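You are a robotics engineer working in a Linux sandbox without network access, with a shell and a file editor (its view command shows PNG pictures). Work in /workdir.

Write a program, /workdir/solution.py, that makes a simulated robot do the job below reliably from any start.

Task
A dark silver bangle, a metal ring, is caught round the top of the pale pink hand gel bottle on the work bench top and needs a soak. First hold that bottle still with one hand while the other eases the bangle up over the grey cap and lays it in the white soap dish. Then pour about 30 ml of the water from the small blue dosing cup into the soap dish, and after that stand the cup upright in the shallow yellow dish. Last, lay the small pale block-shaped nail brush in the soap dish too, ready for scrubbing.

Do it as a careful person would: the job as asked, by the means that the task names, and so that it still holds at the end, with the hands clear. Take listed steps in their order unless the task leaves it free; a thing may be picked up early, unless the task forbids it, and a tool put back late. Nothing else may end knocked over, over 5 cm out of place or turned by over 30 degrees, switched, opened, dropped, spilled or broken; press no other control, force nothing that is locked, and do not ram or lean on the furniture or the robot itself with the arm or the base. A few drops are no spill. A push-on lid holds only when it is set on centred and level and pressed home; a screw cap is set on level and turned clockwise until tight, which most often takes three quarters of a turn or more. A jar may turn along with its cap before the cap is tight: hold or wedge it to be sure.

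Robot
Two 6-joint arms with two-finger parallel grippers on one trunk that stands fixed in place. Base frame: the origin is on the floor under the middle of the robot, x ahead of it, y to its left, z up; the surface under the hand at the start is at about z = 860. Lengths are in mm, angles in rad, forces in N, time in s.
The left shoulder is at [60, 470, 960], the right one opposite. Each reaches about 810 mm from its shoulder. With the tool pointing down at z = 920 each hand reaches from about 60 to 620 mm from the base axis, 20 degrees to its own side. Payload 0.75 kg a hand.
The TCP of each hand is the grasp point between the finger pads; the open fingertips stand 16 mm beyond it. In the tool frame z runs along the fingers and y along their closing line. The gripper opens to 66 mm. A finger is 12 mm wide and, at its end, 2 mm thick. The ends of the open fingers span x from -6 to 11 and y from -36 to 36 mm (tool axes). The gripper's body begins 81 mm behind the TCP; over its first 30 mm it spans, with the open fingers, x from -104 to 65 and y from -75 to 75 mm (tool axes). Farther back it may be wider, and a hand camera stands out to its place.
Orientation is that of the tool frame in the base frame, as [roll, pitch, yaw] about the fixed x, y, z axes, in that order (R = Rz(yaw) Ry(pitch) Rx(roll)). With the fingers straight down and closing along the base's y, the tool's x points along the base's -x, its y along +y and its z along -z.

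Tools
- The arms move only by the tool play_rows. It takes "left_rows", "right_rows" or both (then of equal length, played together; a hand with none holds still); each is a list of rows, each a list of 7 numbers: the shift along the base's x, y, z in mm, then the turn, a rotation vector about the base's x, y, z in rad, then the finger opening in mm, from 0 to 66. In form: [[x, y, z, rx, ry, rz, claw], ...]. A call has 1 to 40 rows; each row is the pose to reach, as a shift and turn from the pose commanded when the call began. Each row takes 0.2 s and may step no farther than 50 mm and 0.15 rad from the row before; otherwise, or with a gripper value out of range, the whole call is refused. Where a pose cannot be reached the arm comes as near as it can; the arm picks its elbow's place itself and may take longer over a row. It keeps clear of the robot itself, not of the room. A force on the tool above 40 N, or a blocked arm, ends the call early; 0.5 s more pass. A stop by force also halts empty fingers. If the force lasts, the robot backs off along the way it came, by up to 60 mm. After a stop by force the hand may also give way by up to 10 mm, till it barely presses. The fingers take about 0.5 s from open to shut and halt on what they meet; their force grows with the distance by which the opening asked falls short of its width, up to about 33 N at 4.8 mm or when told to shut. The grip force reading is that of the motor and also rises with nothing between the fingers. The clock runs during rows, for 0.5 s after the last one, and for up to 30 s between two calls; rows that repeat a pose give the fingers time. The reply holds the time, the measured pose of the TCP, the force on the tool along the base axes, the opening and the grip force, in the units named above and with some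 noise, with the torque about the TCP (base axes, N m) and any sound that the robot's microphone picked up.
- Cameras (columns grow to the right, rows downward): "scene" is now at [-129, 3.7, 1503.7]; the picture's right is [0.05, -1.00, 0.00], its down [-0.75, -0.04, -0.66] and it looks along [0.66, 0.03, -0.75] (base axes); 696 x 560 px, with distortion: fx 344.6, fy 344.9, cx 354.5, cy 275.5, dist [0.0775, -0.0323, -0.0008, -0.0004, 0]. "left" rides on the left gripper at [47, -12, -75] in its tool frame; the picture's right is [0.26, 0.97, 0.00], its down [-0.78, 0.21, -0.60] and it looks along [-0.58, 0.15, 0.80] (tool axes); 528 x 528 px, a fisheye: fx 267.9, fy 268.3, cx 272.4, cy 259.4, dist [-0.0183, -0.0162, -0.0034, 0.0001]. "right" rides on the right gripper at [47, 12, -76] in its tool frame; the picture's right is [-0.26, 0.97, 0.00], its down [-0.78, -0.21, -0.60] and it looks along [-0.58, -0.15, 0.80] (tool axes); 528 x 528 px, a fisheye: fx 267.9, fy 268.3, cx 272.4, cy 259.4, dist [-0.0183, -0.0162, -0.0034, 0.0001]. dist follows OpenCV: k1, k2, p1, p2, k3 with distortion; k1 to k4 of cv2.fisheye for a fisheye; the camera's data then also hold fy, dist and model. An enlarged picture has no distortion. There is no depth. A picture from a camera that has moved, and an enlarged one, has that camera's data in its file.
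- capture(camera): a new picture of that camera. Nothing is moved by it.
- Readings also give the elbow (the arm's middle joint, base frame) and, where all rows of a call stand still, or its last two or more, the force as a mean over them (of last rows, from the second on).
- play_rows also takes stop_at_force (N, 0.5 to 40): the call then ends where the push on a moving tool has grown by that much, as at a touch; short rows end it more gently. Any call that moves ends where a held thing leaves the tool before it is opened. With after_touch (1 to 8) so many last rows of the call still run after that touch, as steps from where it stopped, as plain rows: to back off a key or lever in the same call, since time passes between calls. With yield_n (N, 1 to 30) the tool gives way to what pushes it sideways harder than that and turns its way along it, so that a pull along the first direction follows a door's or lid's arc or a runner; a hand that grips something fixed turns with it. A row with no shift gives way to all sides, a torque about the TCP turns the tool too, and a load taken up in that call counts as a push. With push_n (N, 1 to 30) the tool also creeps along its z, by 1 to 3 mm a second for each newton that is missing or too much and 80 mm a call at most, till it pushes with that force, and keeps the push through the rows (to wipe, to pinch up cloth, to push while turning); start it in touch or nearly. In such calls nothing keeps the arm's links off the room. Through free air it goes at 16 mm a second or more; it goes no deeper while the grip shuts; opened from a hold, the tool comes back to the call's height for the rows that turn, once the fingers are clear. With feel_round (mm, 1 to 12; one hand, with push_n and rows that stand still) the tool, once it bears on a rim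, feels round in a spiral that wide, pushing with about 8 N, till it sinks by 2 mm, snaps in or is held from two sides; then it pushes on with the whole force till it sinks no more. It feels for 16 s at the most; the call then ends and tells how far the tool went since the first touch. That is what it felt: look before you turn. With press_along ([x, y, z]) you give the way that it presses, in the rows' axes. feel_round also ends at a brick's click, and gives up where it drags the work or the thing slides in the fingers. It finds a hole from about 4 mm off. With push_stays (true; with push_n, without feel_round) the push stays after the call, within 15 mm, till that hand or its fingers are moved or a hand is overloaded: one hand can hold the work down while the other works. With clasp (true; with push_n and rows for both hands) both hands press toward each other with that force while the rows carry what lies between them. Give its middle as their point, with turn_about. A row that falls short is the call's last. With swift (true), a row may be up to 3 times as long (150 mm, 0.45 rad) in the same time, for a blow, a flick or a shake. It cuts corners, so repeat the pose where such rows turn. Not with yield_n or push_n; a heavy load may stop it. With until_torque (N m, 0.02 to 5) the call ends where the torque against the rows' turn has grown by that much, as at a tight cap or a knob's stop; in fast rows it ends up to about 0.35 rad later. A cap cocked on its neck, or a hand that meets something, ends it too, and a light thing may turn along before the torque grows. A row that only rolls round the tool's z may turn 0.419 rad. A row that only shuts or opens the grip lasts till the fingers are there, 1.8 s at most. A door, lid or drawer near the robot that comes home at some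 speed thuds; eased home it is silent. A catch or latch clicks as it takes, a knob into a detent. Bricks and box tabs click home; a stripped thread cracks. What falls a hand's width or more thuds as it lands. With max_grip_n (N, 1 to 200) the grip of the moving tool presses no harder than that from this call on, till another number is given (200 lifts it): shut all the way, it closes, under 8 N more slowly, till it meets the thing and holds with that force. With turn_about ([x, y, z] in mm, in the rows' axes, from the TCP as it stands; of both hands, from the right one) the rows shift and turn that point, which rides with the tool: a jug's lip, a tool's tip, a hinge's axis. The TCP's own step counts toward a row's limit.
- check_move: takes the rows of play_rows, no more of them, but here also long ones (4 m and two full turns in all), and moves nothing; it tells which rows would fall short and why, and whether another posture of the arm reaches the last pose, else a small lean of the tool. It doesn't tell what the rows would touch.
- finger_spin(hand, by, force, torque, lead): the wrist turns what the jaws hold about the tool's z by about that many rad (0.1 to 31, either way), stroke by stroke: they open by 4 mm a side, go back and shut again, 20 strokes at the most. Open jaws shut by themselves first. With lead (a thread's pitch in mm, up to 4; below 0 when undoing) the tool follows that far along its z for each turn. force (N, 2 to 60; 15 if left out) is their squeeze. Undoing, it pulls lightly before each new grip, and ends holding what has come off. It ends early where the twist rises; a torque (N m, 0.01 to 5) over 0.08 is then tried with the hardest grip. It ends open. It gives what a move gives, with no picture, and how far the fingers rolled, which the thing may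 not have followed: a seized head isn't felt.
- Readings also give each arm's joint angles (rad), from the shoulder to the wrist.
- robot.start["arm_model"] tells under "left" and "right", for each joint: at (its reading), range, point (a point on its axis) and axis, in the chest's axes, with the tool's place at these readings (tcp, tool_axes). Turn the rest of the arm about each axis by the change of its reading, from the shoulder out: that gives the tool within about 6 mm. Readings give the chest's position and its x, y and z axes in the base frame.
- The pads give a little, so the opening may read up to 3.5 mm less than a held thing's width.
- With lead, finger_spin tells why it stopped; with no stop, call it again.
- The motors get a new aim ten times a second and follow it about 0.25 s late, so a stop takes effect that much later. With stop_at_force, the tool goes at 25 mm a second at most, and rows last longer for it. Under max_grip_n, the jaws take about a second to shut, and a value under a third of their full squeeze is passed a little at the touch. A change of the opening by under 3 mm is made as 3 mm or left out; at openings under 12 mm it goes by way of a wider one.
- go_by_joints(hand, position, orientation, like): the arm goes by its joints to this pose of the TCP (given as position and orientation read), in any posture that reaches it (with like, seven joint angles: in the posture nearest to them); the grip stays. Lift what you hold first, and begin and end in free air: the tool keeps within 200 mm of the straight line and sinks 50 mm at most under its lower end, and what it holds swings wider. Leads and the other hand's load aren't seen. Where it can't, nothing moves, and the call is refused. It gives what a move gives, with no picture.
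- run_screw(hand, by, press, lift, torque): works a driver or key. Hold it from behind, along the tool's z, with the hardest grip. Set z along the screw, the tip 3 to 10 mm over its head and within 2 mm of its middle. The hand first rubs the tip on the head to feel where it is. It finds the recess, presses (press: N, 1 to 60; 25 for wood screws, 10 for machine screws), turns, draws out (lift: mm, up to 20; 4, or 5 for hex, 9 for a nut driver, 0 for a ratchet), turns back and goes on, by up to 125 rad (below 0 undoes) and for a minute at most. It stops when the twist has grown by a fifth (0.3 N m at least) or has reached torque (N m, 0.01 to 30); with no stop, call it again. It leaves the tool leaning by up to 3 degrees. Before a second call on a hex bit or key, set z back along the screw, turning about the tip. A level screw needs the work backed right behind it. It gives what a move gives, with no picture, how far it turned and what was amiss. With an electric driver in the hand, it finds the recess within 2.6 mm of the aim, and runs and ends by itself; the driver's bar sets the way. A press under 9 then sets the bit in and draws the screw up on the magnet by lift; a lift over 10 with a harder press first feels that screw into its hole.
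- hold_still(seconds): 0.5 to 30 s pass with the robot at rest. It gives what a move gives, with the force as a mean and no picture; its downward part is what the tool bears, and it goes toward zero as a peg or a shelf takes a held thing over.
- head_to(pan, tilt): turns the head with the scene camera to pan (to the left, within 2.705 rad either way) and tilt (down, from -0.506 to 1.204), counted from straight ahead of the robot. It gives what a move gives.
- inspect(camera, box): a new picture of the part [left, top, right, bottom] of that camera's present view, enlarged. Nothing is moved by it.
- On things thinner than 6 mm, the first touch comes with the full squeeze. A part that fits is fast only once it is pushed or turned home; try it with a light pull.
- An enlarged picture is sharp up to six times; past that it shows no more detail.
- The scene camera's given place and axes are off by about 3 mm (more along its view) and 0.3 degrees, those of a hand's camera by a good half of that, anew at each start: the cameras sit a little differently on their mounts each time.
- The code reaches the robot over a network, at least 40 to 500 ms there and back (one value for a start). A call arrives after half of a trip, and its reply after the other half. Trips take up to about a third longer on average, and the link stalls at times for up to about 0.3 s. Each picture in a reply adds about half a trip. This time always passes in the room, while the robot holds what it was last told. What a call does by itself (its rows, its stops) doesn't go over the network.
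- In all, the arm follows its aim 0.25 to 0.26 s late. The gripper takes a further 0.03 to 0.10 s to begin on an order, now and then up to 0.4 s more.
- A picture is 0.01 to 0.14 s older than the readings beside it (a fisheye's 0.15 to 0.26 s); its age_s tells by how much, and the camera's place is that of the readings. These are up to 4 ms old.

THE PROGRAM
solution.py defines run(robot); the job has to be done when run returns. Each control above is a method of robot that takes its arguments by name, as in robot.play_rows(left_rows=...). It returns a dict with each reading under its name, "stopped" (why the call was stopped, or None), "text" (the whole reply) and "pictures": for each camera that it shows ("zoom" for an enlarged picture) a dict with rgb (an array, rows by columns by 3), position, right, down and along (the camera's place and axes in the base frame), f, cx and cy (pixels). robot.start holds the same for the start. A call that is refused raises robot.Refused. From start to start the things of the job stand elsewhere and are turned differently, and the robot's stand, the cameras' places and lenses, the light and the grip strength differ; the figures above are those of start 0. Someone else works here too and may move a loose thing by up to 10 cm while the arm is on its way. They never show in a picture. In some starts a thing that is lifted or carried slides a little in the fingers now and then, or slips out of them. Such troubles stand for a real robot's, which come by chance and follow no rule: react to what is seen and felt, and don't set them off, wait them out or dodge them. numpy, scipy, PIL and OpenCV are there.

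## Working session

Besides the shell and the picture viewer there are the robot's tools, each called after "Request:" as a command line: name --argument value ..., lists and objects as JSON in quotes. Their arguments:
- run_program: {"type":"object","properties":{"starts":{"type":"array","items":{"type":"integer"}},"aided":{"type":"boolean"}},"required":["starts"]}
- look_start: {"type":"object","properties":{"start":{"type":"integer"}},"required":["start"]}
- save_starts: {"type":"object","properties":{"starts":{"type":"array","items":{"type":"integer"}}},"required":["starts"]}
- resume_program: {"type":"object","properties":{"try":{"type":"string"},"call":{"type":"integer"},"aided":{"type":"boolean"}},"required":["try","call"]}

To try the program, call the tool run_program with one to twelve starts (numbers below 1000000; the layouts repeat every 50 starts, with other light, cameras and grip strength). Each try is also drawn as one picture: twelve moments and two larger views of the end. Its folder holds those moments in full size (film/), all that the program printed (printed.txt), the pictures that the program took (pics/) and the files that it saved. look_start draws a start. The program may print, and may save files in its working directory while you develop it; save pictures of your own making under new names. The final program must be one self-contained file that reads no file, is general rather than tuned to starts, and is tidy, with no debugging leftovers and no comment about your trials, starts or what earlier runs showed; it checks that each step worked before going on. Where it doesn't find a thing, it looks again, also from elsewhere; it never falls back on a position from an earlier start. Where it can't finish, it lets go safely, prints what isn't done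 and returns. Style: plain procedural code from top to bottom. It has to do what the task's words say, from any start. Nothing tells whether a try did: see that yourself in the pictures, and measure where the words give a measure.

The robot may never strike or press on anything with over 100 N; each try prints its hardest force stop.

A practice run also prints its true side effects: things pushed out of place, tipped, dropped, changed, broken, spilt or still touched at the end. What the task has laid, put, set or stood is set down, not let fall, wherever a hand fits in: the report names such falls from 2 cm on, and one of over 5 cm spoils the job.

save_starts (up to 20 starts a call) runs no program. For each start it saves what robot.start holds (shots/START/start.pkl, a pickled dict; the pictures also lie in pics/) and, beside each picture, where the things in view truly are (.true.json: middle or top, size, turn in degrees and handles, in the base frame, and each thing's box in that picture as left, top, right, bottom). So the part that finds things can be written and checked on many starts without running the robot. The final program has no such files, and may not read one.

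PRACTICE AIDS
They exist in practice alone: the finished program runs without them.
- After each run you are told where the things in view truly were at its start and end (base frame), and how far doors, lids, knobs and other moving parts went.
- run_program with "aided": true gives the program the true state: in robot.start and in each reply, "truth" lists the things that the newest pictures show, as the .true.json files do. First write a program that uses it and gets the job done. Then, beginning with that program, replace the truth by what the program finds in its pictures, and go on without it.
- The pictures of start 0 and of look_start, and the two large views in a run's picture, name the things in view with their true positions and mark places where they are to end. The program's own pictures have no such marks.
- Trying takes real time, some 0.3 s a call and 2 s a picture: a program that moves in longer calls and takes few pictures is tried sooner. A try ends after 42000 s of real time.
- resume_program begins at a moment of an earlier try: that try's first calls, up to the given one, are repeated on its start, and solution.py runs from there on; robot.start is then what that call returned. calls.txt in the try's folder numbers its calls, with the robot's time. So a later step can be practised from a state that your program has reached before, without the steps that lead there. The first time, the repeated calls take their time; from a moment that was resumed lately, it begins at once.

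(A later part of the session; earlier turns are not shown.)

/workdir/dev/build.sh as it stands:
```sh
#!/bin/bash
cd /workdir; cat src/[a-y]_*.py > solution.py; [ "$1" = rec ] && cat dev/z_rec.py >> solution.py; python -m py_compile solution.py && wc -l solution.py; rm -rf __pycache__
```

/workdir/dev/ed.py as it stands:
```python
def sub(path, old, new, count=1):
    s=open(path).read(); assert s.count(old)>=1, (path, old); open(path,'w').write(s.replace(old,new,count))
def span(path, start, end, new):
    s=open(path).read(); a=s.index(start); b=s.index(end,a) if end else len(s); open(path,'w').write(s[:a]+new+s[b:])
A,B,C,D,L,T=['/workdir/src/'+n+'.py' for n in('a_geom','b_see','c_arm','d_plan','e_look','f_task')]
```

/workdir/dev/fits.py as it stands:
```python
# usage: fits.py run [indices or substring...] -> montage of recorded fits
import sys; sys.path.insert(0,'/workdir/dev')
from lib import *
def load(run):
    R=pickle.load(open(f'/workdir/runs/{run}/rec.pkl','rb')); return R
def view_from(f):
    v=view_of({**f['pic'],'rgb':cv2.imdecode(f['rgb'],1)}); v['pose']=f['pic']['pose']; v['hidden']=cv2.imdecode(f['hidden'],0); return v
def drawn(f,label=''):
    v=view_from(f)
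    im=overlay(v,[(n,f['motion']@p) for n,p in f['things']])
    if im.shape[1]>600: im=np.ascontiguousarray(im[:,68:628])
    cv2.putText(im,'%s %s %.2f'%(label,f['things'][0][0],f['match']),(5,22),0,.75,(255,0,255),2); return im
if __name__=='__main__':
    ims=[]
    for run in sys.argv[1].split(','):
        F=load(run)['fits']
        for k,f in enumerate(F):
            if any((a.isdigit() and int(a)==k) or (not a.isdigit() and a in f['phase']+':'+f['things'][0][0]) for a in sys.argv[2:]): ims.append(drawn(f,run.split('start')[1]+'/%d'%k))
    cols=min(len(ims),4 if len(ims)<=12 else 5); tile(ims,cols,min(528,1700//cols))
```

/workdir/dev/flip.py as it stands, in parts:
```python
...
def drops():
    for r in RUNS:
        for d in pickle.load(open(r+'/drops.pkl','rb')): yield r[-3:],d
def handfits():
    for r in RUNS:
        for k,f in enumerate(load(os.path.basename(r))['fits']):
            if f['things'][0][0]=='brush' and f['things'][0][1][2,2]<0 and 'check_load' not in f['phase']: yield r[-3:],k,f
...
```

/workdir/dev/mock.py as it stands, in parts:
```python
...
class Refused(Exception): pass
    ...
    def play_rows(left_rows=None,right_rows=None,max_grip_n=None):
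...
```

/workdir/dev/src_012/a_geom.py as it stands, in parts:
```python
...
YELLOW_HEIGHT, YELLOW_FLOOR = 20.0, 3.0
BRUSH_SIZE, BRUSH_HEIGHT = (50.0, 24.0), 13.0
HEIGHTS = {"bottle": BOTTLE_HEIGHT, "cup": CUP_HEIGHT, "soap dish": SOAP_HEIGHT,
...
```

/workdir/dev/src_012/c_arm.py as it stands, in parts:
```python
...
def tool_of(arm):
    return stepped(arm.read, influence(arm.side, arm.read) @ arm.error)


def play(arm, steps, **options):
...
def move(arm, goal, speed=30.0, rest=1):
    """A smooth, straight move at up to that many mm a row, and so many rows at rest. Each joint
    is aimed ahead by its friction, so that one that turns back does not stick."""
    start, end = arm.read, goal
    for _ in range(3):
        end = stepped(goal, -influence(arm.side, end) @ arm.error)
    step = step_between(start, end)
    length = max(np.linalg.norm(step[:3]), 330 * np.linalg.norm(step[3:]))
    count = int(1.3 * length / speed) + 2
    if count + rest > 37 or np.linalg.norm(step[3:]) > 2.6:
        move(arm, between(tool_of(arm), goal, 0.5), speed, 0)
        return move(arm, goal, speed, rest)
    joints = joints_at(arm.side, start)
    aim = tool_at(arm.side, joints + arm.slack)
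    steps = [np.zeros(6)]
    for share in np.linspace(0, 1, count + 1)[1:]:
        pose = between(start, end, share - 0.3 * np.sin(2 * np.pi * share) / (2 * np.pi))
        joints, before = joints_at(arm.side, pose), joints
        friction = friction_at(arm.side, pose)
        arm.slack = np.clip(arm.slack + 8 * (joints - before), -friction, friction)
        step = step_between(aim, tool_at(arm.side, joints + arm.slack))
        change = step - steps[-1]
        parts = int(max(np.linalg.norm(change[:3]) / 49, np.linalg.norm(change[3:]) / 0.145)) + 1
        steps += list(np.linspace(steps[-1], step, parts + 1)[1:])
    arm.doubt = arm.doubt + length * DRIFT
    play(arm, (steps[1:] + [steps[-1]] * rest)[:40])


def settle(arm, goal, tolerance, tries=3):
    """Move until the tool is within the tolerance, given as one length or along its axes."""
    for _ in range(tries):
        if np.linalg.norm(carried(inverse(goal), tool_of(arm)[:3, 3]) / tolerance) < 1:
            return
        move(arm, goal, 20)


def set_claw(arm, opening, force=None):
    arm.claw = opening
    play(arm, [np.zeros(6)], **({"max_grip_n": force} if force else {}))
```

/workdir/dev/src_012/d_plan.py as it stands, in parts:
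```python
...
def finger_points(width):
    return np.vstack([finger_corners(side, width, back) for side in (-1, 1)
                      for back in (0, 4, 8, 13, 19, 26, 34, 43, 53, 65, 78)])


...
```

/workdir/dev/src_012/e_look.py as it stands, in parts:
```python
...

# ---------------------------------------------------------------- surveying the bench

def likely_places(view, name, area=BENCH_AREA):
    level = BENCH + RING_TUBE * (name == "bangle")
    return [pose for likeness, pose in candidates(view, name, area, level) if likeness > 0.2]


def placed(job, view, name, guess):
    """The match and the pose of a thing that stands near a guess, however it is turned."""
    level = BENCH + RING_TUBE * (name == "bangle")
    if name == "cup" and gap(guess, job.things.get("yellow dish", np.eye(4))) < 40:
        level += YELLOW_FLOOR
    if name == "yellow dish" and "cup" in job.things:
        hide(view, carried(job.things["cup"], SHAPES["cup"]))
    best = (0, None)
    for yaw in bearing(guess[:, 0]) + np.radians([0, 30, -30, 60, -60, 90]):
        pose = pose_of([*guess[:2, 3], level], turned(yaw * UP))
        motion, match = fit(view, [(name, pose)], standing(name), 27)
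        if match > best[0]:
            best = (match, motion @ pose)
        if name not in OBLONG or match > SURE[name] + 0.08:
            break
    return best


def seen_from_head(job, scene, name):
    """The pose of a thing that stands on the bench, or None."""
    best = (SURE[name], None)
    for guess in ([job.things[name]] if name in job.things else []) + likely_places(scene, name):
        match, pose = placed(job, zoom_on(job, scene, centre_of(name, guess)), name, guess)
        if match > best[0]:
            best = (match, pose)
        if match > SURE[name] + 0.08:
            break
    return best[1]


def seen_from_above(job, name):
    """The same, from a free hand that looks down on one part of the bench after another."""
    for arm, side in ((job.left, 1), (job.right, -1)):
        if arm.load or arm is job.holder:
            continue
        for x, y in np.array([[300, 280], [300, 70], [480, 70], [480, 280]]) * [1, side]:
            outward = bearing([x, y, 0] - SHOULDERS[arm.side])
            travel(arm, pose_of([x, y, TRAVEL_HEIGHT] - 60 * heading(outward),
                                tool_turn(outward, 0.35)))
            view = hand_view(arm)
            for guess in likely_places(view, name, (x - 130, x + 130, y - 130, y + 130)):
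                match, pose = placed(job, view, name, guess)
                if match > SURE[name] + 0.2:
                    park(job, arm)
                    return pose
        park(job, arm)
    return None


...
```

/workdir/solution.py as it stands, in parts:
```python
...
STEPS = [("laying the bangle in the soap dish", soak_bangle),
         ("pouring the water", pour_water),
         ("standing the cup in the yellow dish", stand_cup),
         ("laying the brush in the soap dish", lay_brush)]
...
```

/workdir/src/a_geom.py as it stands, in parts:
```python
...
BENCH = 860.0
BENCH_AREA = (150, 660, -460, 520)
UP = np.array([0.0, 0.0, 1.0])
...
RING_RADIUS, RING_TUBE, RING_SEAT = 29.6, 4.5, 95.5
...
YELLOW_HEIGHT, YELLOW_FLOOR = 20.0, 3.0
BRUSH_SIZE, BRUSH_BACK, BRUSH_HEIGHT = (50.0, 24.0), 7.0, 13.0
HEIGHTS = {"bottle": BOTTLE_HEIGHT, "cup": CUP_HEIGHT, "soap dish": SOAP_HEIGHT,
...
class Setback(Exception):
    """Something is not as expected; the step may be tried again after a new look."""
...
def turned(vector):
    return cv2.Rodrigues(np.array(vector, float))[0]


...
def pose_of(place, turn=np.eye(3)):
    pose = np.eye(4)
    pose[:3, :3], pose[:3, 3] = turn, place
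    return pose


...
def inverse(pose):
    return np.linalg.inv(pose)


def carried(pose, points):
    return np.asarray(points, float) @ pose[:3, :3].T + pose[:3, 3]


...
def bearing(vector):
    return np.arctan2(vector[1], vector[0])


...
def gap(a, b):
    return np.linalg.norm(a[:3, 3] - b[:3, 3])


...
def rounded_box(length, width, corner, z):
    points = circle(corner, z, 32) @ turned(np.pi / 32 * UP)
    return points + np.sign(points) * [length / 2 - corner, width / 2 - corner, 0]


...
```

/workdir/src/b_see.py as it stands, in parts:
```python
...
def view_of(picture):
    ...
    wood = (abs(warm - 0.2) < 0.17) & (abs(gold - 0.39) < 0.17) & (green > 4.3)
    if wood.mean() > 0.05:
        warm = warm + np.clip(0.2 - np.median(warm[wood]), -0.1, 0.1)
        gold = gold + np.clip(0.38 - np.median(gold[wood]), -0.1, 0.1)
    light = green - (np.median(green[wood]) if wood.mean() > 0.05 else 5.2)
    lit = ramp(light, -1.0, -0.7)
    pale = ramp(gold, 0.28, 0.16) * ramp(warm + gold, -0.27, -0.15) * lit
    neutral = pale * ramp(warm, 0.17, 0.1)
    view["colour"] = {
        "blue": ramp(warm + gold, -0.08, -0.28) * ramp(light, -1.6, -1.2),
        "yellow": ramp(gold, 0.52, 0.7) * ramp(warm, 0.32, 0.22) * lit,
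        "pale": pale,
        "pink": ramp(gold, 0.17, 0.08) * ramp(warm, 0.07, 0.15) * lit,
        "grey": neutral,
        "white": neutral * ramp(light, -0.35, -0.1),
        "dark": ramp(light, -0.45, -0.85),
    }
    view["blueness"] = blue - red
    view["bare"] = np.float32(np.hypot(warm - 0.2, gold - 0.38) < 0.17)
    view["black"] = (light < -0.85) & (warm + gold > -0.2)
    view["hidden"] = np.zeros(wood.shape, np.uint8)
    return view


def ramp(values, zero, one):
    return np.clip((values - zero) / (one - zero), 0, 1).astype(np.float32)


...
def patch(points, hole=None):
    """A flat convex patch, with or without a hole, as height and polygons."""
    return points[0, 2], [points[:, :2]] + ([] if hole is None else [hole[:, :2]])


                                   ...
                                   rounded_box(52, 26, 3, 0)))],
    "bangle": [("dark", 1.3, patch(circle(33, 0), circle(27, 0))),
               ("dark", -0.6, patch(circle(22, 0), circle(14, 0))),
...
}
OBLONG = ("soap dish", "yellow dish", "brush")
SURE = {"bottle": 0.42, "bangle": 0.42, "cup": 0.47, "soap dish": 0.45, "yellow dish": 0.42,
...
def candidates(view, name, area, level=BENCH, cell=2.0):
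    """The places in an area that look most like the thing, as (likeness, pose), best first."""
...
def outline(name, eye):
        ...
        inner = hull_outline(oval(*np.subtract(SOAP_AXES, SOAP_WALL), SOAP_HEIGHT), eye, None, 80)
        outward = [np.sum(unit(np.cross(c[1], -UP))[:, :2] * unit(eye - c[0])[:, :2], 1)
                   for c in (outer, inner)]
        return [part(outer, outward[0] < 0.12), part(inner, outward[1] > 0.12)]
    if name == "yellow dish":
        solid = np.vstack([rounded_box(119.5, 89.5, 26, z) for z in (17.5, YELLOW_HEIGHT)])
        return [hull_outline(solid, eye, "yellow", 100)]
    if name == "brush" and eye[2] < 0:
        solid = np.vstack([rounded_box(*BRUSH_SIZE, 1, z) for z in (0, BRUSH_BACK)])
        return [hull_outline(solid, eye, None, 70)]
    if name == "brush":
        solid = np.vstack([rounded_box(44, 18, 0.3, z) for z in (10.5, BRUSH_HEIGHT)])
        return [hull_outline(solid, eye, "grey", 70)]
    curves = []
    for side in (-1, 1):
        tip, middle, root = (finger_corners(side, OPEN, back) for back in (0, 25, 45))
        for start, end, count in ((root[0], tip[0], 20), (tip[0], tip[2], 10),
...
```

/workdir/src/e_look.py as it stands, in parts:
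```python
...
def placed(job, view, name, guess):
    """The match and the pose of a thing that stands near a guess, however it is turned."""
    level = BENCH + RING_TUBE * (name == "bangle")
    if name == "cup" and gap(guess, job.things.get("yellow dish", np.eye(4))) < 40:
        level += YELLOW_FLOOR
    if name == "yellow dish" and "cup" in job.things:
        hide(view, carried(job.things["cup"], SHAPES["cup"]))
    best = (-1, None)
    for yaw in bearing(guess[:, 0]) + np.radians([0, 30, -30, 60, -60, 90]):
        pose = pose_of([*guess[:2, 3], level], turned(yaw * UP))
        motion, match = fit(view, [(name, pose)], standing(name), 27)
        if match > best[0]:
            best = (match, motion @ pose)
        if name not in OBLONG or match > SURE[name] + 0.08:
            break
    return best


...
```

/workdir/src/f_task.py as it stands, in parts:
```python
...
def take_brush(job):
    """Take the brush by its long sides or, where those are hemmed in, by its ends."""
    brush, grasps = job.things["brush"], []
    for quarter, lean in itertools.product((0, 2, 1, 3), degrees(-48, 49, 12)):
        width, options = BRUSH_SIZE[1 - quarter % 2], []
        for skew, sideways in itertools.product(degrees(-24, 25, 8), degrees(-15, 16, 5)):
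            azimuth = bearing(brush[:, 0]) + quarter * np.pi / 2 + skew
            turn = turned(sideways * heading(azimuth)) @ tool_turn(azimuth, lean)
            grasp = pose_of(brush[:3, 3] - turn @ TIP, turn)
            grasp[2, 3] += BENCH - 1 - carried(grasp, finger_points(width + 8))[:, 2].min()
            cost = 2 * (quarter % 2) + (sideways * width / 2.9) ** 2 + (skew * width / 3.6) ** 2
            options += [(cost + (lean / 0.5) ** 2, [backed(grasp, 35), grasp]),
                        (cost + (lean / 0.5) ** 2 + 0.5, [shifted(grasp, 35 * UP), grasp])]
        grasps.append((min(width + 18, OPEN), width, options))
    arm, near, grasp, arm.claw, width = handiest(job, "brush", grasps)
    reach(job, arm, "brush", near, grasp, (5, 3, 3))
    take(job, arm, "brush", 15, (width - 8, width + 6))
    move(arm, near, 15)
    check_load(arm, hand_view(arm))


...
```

View /workdir/view/a.png

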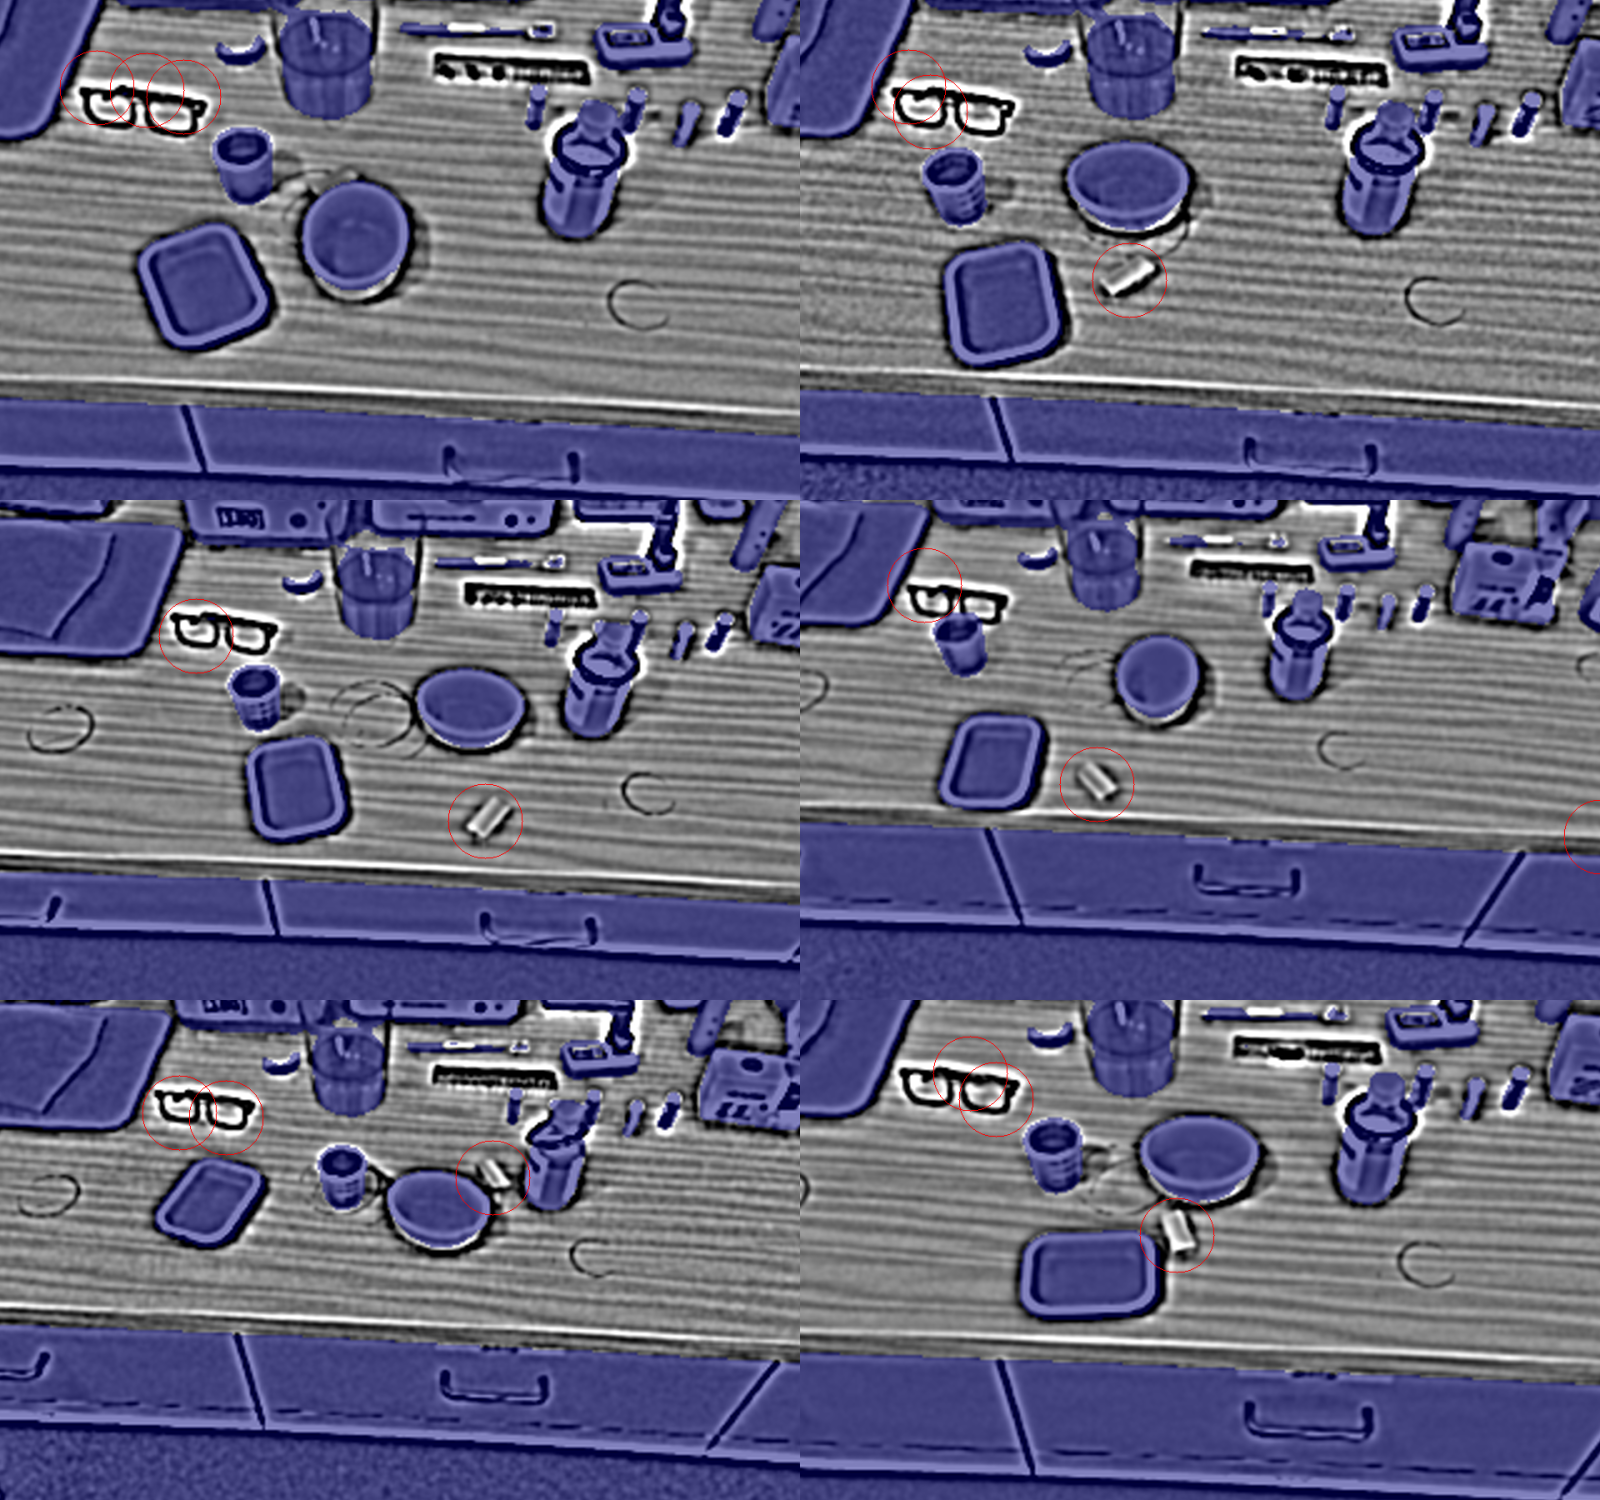

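```bash
cd /workdir; export OMP_NUM_THREADS=1 OPENBLAS_NUM_THREADS=1; python - <<'E'
import sys; sys.path.insert(0,'dev')
from ed import *
sub(B,'''        solid = np.vstack([rounded_box(*BRUSH_SIZE, 1, z) for z in (0, BRUSH_BACK)])''','''        solid = np.vstack([rounded_box(49, 23, 2, z) for z in (1, 6)])''')
sub(A,'BRUSH_SIZE, BRUSH_BACK, BRUSH_HEIGHT = (50.0, 24.0), 7.0, 13.0','BRUSH_SIZE, BRUSH_HEIGHT = (50.0, 24.0), 13.0')
sub(B,'''    view["colour"] = {''','''    view["bare"] = np.float32(np.hypot(warm - 0.2, gold - 0.38) < 0.17)
    wooden = view["bare"] * ramp(light, -0.6, -0.4)
    view["colour"] = {''')
sub(B,'''        "dark": ramp(light, -0.45, -0.85),
''','''        "dark": ramp(light, -0.45, -0.85),
        "wooden": wooden,
        "raised": wooden * ramp(green - cv2.GaussianBlur(green, (0, 0), 2), -0.025, 0.025),
''')
sub(B,'''    view["blueness"] = blue - red
    view["bare"] = np.float32(np.hypot(warm - 0.2, gold - 0.38) < 0.17)
''','''    view["blueness"] = blue - red
''')
sub(B,'''    "bangle": [("dark", 1.3''','''    "back of brush": [("raised", 1.0, patch(rounded_box(42, 16, 1, BRUSH_HEIGHT))),
                      ("raised", -1.0, patch(rounded_box(60, 34, 6, 5), rounded_box(50, 24, 3, 0))),
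                      ("wooden", 1.0, patch(rounded_box(60, 34, 6, 5), rounded_box(50, 24, 3, 0)))],
    "bangle": [("dark", 1.3''')
sub(B,'OBLONG = ("soap dish", "yellow dish", "brush")','OBLONG = ("soap dish", "yellow dish", "brush", "back of brush")')
span(L,'def likely_places','def placed','''def likely_places(job, view, name, area=BENCH_AREA):
    """A brush that has fallen may also lie with its wooden back up."""
    level = BENCH + RING_TUBE * (name == "bangle")
    places = [pose for likeness, pose in candidates(view, name, area, level) if likeness > 0.2]
    if name == "brush" and name in job.lifted:
        places += [pose @ OVERTURNED for _, pose in candidates(view, "back of brush", area)]
    return places


''')
sub(L,'''# ---------------------------------------------------------------- surveying the bench
''','''# ---------------------------------------------------------------- surveying the bench

OVERTURNED = pose_of(BRUSH_HEIGHT * UP, turned([np.pi, 0, 0]))

''')
sub(L,'''    best = (-1, None)
    for yaw in bearing(guess[:, 0]) + np.radians([0, 30, -30, 60, -60, 90]):
        pose = pose_of([*guess[:2, 3], level], turned(yaw * UP))
''','''    lie = OVERTURNED if name == "brush" and guess[2, 2] < 0 else np.eye(4)
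    best = (-1, None)
    for yaw in bearing(guess[:, 0]) + np.radians([0, 30, -30, 60, -60, 90]):
        pose = pose_of([*guess[:2, 3], level], turned(yaw * UP)) @ lie
''')
sub(L,'''    for guess in ([job.things[name]] if name in job.things else []) + likely_places(scene, name):
''','''    known = [job.things[name]] if name in job.things else []
    for guess in known + likely_places(job, scene, name):
''')
sub(L,'likely_places(view, name, (x - 130','likely_places(job, view, name, (x - 130')
span(C,'def settle','def set_claw','''def settle(arm, goal, tolerance, tries=3):
    """Move until the tool is within the tolerance, given as one length or along its axes,
    or rests on something."""
    for _ in range(tries):
        if np.linalg.norm(carried(inverse(goal), tool_of(arm)[:3, 3]) / tolerance) < 1:
            return
        missing = goal[:3, 3] - tool_of(arm)[:3, 3]
        move(arm, goal, 20)
        if (goal[:3, 3] - tool_of(arm)[:3, 3]) @ missing > 0.75 * missing @ missing:
            return take_back(arm, 2 * missing)


def take_back(arm, push):
    """Draw the aim back by as much as it lies beyond what the tool has met."""
    play(arm, [np.r_[-share * push, 0, 0, 0] for share in (0.25, 0.5, 0.75, 1)])


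''')
sub(C,'''    play(arm, (steps[1:] + [steps[-1]] * rest)[:40])
''','''    play(arm, (steps[1:] + [steps[-1]] * rest)[:40])
    if rest and gap(tool_of(arm), goal) > 35:
        take_back(arm, goal[:3, 3] - tool_of(arm)[:3, 3])
        raise Setback(f"the {arm.side} hand is held up on its way")
''')
sub(T,'grasp[2, 3] += BENCH - 1 - carried(grasp, finger_points(width + 8))[:, 2].min()','grasp[2, 3] += lowest - carried(grasp, finger_points(width + 8))[:, 2].min()')
sub(T,'''    """Take the brush by its long sides or, where those are hemmed in, by its ends."""
    brush, grasps = job.things["brush"], []
''','''    """Take the brush's wooden back by its long sides or, where those are hemmed in, by its ends."""
    brush, grasps = job.things["brush"], []
    lowest = BENCH + (0.5 if brush[2, 2] > 0 else 3)
''')
sub(T,'(5, 3, 3))','(5, 3, 2.5))')
E
cat > /tmp/fl4.py <<'E'
import sys; sys.path.insert(0,'/workdir/dev')
import lib
from flip import *
S=[(r,d) for r,d in drops() if d['kind']=='scene']
for r,d in S:
    if d['true']['tilt']<160 and d['k']: continue
    v=view_from(d); v['hidden'][:]=0; c=d['true']['centre']
    print(r,d['true']['tilt'],' '.join('%.2f%s'%(s,'*' if np.hypot(*(p[:2,3]-c[:2]))<22 else str(p[:2,3].astype(int).tolist())) for s,p in candidates(v,'back of brush',BENCH_AREA)),'| upright',' '.join('%.2f'%s for s,p in candidates(v,'brush',BENCH_AREA)))
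for r,k,f in handfits():
    v=view_from(f); p=f['motion']@f['things'][0][1]; x,y=p[:2,3]
    print(r,k,'hand',' '.join('%.2f%s'%(s,'*' if np.hypot(*(q[:2,3]-p[:2,3]))<22 else '') for s,q in candidates(v,'back of brush',(x-130,x+130,y-130,y+130))))
E
python /tmp/fl4.py
```

```text
250 0 1.40[240, 514] 1.39[484, 406] 1.38[238, -432] | upright 0.95 0.70 0.50
250 180 1.39[242, 518] 1.38[240, -406] 1.37[402, -30] | upright 0.70 0.50 0.45
251 0 1.46[284, 518] 1.41[650, -260] 1.40[284, -430] | upright 0.93 0.66 0.46
252 0 1.45[238, 478] 1.42[240, 508] 1.40[482, 340] | upright 0.93 0.66 0.47
253 0 1.48[292, 516] 1.46[286, -460] 1.45[286, -410] | upright 0.83 0.64 0.48
254 0 1.43[242, 490] 1.40[242, 454] 1.40[658, -10] | upright 0.95 0.69 0.47
255 0 1.48[242, 512] 1.44[238, -442] 1.44[296, -2] | upright 0.86 0.68 0.43
257 0 1.39[244, 516] 1.38[240, -436] 1.37[612, -262] | upright 0.97 0.67 0.47
257 180 1.50* 1.41[244, 506] 1.39[490, 404] | upright 0.67 0.47 0.43
257 180 1.51* 1.40[244, 512] 1.39[490, 398] | upright 0.67 0.48 0.43
259 0 1.47[232, 462] 1.45[448, -146] 1.45[234, 492] | upright 0.96 0.65 0.45
259 180 1.56* 1.48[232, 462] 1.45[448, -146] | upright 0.65 0.44 0.41
259 180 1.56* 1.48[232, 464] 1.46[448, -146] | upright 0.65 0.45 0.40
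260 0 1.49[292, -414] 1.47[292, -380] 1.44[290, -456] | upright 0.88 0.68 0.52
260 180 1.51* 1.48[292, -398] 1.45[292, -430] | upright 0.67 0.53 0.48
260 180 1.52* 1.48[292, -414] 1.47[292, -382] | upright 0.67 0.52 0.48
264 0 1.47[286, 512] 1.43[282, -460] 1.42[282, -414] | upright 0.87 0.63 0.49
264 180 1.61* 1.45[286, 510] 1.43[284, -94] | upright 0.64 0.49 0.41
264 180 1.60* 1.47[284, 504] 1.42[282, -438] | upright 0.64 0.49 0.42
265 0 1.47[240, 468] 1.45[240, 500] 1.44[238, -454] | upright 0.92 0.67 0.43
266 0 1.40[282, 516] 1.37[530, 118] 1.37[654, -258] | upright 0.94 0.67 0.50
266 180 1.68* 1.39[282, 514] 1.37[354, 36] | upright 0.67 0.54 0.47
266 180 1.67* 1.40[282, 518] 1.38[352, 36] | upright 0.67 0.52 0.46
257 12 hand 1.29* 1.16 1.16
257 13 hand 1.10 1.10 1.08
259 9 hand 1.33* 1.18 1.14
259 10 hand 1.03 1.03 1.02*
260 9 hand 1.27* 1.18 1.16
260 10 hand 1.06 1.05 1.04
264 11 hand 1.28* 1.23 1.17
266 14 hand 1.20 1.16* 1.16
```

```bash
cd /workdir; cat > dev/z_resume.py <<'E'


# ======================= development: go on with the brush from a resumed moment
def _resume():
    g = globals(); o = g['run']
    g['STEPS'] = STEPS[3:]
    M = g['managed']
    def managed(job, step):
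        job.lifted.add('brush'); job.filled = job.water = 0
        return M(job, step)
    g['managed'] = managed
    class _R:
        def __init__(self, robot):
            self.robot = robot
            self.start = dict(robot.play_rows(left_rows=[[0, 0, 0, 0, 0, 0, 66]] * 4, right_rows=[[0, 0, 0, 0, 0, 0, 66]] * 4))
            self.start['pictures'] = {h: robot.capture(camera=h)['pictures'][h] for h in ('left', 'right')}
        def __getattr__(self, name): return getattr(self.robot, name)
    g['run'] = lambda robot: o(_R(robot))
_resume()
E
dev/build.sh rec; cat dev/z_resume.py >> solution.py; python -m py_compile solution.py; rm -rf __pycache__; for s in 250 257 259 260 264 266; do grep -m1 "'tilt': 180" runs/015_start$s/log.txt | cut -c1-100; done
```

```text
1585 solution.py
160.3 #73 PRINT TRUE {'name': 'nail brush', 'centre': [467.0, 84.0, 866.0], 'size': [50.0, 24.0, 13.
 89.4 #45 PRINT TRUE {'name': 'nail brush', 'centre': [346.0, 83.0, 866.0], 'size': [50.0, 24.0, 13.
 59.3 #27 PRINT TRUE {'name': 'nail brush', 'centre': [297.0, -79.0, 866.0], 'size': [50.0, 24.0, 13
 57.8 #28 PRINT TRUE {'name': 'nail brush', 'centre': [328.0, 123.0, 866.0], 'size': [50.0, 24.0, 13
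 79.5 #37 PRINT TRUE {'name': 'nail brush', 'centre': [507.0, -89.0, 866.0], 'size': [50.0, 24.0, 13
122.5 #59 PRINT TRUE {'name': 'nail brush', 'centre': [413.0, 38.0, 866.0], 'size': [50.0, 24.0, 13.
```

Request:
resume_program --try "015_start259" --call 27

```text
start 259: the program ran to its end; ended at 144 s after 37 calls; force stops 0; side effects: none; picture: runs/016_start259/film.png
truly, at the start (base frame, mm): hand gel bottle middle [440.0, -200.0, 926.0], turned 90.0 degrees; silver bangle middle [440.0, -200.0, 955.0], turned 90.0 degrees; soap dish top [424.0, -61.0, 865.0], turned -95.0 degrees; dosing cup middle [431.0, 178.0, 888.0], turned 113.0 degrees; soap dish middle [424.0, -61.0, 883.0], turned -95.0 degrees; coin dish top [321.0, 123.0, 863.0], turned 16.0 degrees; nail brush middle [310.0, -103.0, 866.0], turned -34.0 degrees; hand gel bottle cap middle [440.0, -200.0, 988.0], turned 90.0 degrees; coin dish middle [321.0, 123.0, 870.0], turned 16.0 degrees; rechargeable battery middle [550.0, -220.0, 885.0], turned 90.0 degrees; rechargeable battery middle [570.0, -170.0, 885.0], turned 90.0 degrees; rechargeable battery middle [550.0, -320.0, 885.0], turned 90.0 degrees; measuring jug middle [600.0, 50.0, 932.0], turned -170.0 degrees; rechargeable battery middle [570.0, -270.0, 885.0], turned 90.0 degrees; folded glasses middle [560.0, 240.0, 881.0], turned -98.0 degrees; rechargeable battery middle [570.0, -370.0, 885.0], turned 90.0 degrees
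truly, at the end (base frame, mm): hand gel bottle middle [440.0, -200.0, 926.0], turned 90.0 degrees; silver bangle middle [440.0, -200.0, 955.0], turned 90.0 degrees; soap dish top [424.0, -61.0, 865.0], turned -95.0 degrees; dosing cup middle [431.0, 178.0, 888.0], turned 113.0 degrees; soap dish middle [424.0, -61.0, 883.0], turned -95.0 degrees; coin dish top [321.0, 123.0, 863.0], turned 16.0 degrees; nail brush middle [422.0, -60.0, 870.0], turned -39.0 degrees; hand gel bottle cap middle [440.0, -200.0, 988.0], turned 90.0 degrees; alarm test button middle [603.0, -462.0, 937.0], slid to -0.0 (shut 0.0, open 3.0); carbon monoxide alarm middle [602.0, -480.0, 899.0], turned -100.0 degrees; rechargeable battery middle [570.0, -370.0, 885.0], turned 90.0 degrees; refill pot middle [580.0, -610.0, 900.0], turned 90.0 degrees; rechargeable battery middle [550.0, -320.0, 885.0], turned 90.0 degrees; alarm battery cover middle [657.0, -538.0, 965.0], turned to 165.0 degrees (shut 0.0, open 165.0); travel pot middle [560.0, -695.0, 892.0], turned 90.0 degrees; folded glasses middle [560.0, 240.0, 881.0], turned -98.0 degrees
truly, parts that move: alarm test button slides from 0 (shut) to 3 (open) mm: -0 at the start, -0 to -0 on the way, -0 at the end; alarm battery cover turns from 0 (shut) to 165 (open) degrees: 165 at the start, 165 to 165 on the way, 165 at the end; dental drawer slides from 0 (shut) to 350 (open) mm: 0 at the start, 0 to 0 on the way, 0 at the end
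141 Done, with 0 ml poured.
```

Request:
resume_program --try "015_start257" --call 45

```text
start 257: the program ran to its end; ended at 166 s after 38 calls; force stops 0; side effects: flosspick was dropped, not set down; picture: runs/017_start257/film.png
truly, at the start (base frame, mm): hand gel bottle middle [440.0, -150.0, 926.0], turned 90.0 degrees; silver bangle middle [440.0, -150.0, 955.0], turned 90.0 degrees; soap dish top [440.0, 20.0, 865.0], turned 90.0 degrees; dosing cup middle [428.0, 256.0, 888.0], turned 141.0 degrees; soap dish middle [440.0, 20.0, 883.0], turned 90.0 degrees; coin dish top [306.0, 191.0, 863.0], turned 18.0 degrees; nail brush middle [279.0, -91.0, 866.0], turned 156.0 degrees; hand gel bottle cap middle [440.0, -150.0, 988.0], turned 90.0 degrees; coin dish middle [306.0, 191.0, 870.0], turned 18.0 degrees; rechargeable battery middle [550.0, -170.0, 885.0], turned 90.0 degrees; rechargeable battery middle [570.0, -120.0, 885.0], turned 90.0 degrees; rechargeable battery middle [570.0, -220.0, 885.0], turned 90.0 degrees; measuring jug middle [600.0, 100.0, 932.0], turned -170.0 degrees; rechargeable battery middle [550.0, -270.0, 885.0], turned 90.0 degrees; folded glasses middle [560.0, 290.0, 881.0], turned -98.0 degrees; rechargeable battery middle [570.0, -320.0, 885.0], turned 90.0 degrees
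truly, at the end (base frame, mm): hand gel bottle middle [440.0, -150.0, 926.0], turned 90.0 degrees; silver bangle middle [440.0, -150.0, 955.0], turned 90.0 degrees; soap dish top [437.0, 90.0, 865.0], turned 87.0 degrees; dosing cup middle [428.0, 256.0, 888.0], turned 141.0 degrees; soap dish middle [437.0, 90.0, 883.0], turned 87.0 degrees; coin dish top [306.0, 191.0, 863.0], turned 18.0 degrees; nail brush middle [438.0, 88.0, 870.0], turned 136.0 degrees; alarm test button middle [603.0, -412.0, 937.0], slid to -0.0 (shut 0.0, open 3.0); refill pot middle [580.0, -560.0, 900.0], turned 90.0 degrees; hand gel bottle cap middle [440.0, -150.0, 988.0], turned 90.0 degrees; carbon monoxide alarm middle [601.0, -431.0, 899.0], turned -100.0 degrees; alarm battery cover middle [657.0, -489.0, 965.0], turned to 165.0 degrees (shut 0.0, open 165.0); travel pot middle [560.0, -645.0, 892.0], turned 90.0 degrees; rechargeable battery middle [570.0, -320.0, 885.0], turned 90.0 degrees; coin dish middle [306.0, 191.0, 870.0], turned 18.0 degrees; rechargeable battery middle [550.0, -270.0, 885.0], turned 90.0 degrees
truly, parts that move: alarm test button slides from 0 (shut) to 3 (open) mm: -0 at the start, -0 to -0 on the way, -0 at the end; alarm battery cover turns from 0 (shut) to 165 (open) degrees: 165 at the start, 165 to 165 on the way, 165 at the end; dental drawer slides from 0 (shut) to 350 (open) mm: 0 at the start, 0 to 0 on the way, 0 at the end; ultrasonic start button slides from 0 (shut) to 3 (open) mm: -0 at the start, -0 to -0 on the way, -0 at the end
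163 Done, with 0 ml poured.
```

Request:
resume_program --try "015_start260" --call 28

```text
start 260: the program ran to its end; ended at 143 s after 39 calls; force stops 0; side effects: none; picture: runs/018_start260/film.png
truly, at the start (base frame, mm): hand gel bottle middle [490.0, -100.0, 926.0], turned 90.0 degrees; silver bangle middle [490.0, -100.0, 955.0], turned 90.0 degrees; soap dish top [461.0, 65.0, 865.0], turned -2.0 degrees; dosing cup middle [509.0, 310.0, 888.0], turned 44.0 degrees; soap dish middle [461.0, 65.0, 883.0], turned -2.0 degrees; coin dish top [344.0, 238.0, 863.0], turned -180.0 degrees; nail brush middle [334.0, -137.0, 866.0], turned -106.0 degrees; coin dish middle [344.0, 238.0, 870.0], turned -180.0 degrees; soda cup middle [620.0, -690.0, 900.0], turned 90.0 degrees; travel pot middle [610.0, -595.0, 892.0], turned 90.0 degrees; hand gel bottle cap middle [490.0, -100.0, 988.0], turned 90.0 degrees; refill pot middle [630.0, -510.0, 900.0], turned 90.0 degrees; measuring jug middle [650.0, 150.0, 932.0], turned -170.0 degrees; folded glasses middle [610.0, 340.0, 881.0], turned -98.0 degrees; kitchen scale middle [655.0, -870.0, 869.0], turned 0.0 degrees
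truly, at the end (base frame, mm): hand gel bottle middle [490.0, -100.0, 926.0], turned 90.0 degrees; silver bangle middle [490.0, -100.0, 955.0], turned 90.0 degrees; soap dish top [461.0, 65.0, 865.0], turned -2.0 degrees; dosing cup middle [509.0, 310.0, 888.0], turned 44.0 degrees; soap dish middle [461.0, 65.0, 883.0], turned -2.0 degrees; coin dish top [344.0, 238.0, 863.0], turned -180.0 degrees; nail brush middle [471.0, 64.0, 870.0], turned -128.0 degrees; coin dish middle [344.0, 238.0, 870.0], turned -180.0 degrees; refill pot middle [630.0, -510.0, 900.0], turned 90.0 degrees; travel pot middle [610.0, -595.0, 892.0], turned 90.0 degrees; alarm test button middle [653.0, -362.0, 937.0], slid to -0.0 (shut 0.0, open 3.0); folded glasses middle [610.0, 340.0, 881.0], turned -98.0 degrees
truly, parts that move: alarm test button slides from 0 (shut) to 3 (open) mm: -0 at the start, -0 to -0 on the way, -0 at the end; alarm battery cover turns from 0 (shut) to 165 (open) degrees: 165 at the start, 165 to 165 on the way, 165 at the end; dental drawer slides from 0 (shut) to 350 (open) mm: 0 at the start, 0 to 0 on the way, 0 at the end
138 Done, with 0 ml poured.
```

Request:
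resume_program --try "015_start266" --call 59

```text
start 266: the program ran to its end; ended at 211 s after 39 calls; force stops 1, the hardest at 40 N; side effects: flosspick was dropped, not set down; picture: runs/019_start266/film.png
truly, at the start (base frame, mm): hand gel bottle middle [490.0, -150.0, 926.0], turned 90.0 degrees; silver bangle middle [490.0, -150.0, 955.0], turned 90.0 degrees; soap dish top [490.0, 20.0, 865.0], turned 90.0 degrees; dosing cup middle [489.0, 166.0, 888.0], turned 123.0 degrees; soap dish middle [490.0, 20.0, 883.0], turned 90.0 degrees; coin dish top [353.0, 116.0, 863.0], turned -85.0 degrees; nail brush middle [322.0, -154.0, 866.0], turned 4.0 degrees; coin dish middle [353.0, 116.0, 870.0], turned -85.0 degrees; hand gel bottle cap middle [490.0, -150.0, 988.0], turned 90.0 degrees; soda cup middle [620.0, -740.0, 900.0], turned 90.0 degrees; travel pot middle [610.0, -645.0, 892.0], turned 90.0 degrees; refill pot middle [630.0, -560.0, 900.0], turned 90.0 degrees; measuring jug middle [650.0, 100.0, 932.0], turned -170.0 degrees; folded glasses middle [610.0, 290.0, 881.0], turned -98.0 degrees
truly, at the end (base frame, mm): hand gel bottle middle [490.0, -150.0, 926.0], turned 90.0 degrees; silver bangle middle [490.0, -150.0, 955.0], turned 90.0 degrees; soap dish top [493.0, 16.0, 865.0], turned 89.0 degrees; dosing cup middle [489.0, 166.0, 888.0], turned 123.0 degrees; soap dish middle [493.0, 16.0, 883.0], turned 89.0 degrees; coin dish top [352.0, 117.0, 863.0], turned -85.0 degrees; nail brush middle [486.0, 24.0, 870.0], turned 52.0 degrees; hand gel bottle cap middle [490.0, -150.0, 988.0], turned 90.0 degrees; alarm test button middle [653.0, -412.0, 937.0], slid to -0.0 (shut 0.0, open 3.0);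 refill pot middle [630.0, -560.0, 900.0], turned 90.0 degrees; travel pot middle [610.0, -645.0, 892.0], turned 90.0 degrees; carbon monoxide alarm middle [651.0, -431.0, 899.0], turned -100.0 degrees; alarm battery cover middle [707.0, -489.0, 965.0], turned to 165.0 degrees (shut 0.0, open 165.0); rechargeable battery middle [620.0, -320.0, 885.0], turned 90.0 degrees
truly, parts that move: alarm test button slides from 0 (shut) to 3 (open) mm: -0 at the start, -0 to -0 on the way, -0 at the end; alarm battery cover turns from 0 (shut) to 165 (open) degrees: 165 at the start, 165 to 165 on the way, 165 at the end; dental drawer slides from 0 (shut) to 350 (open) mm: 0 at the start, 0 to 0 on the way, 0 at the end
208 Done, with 0 ml poured.
```

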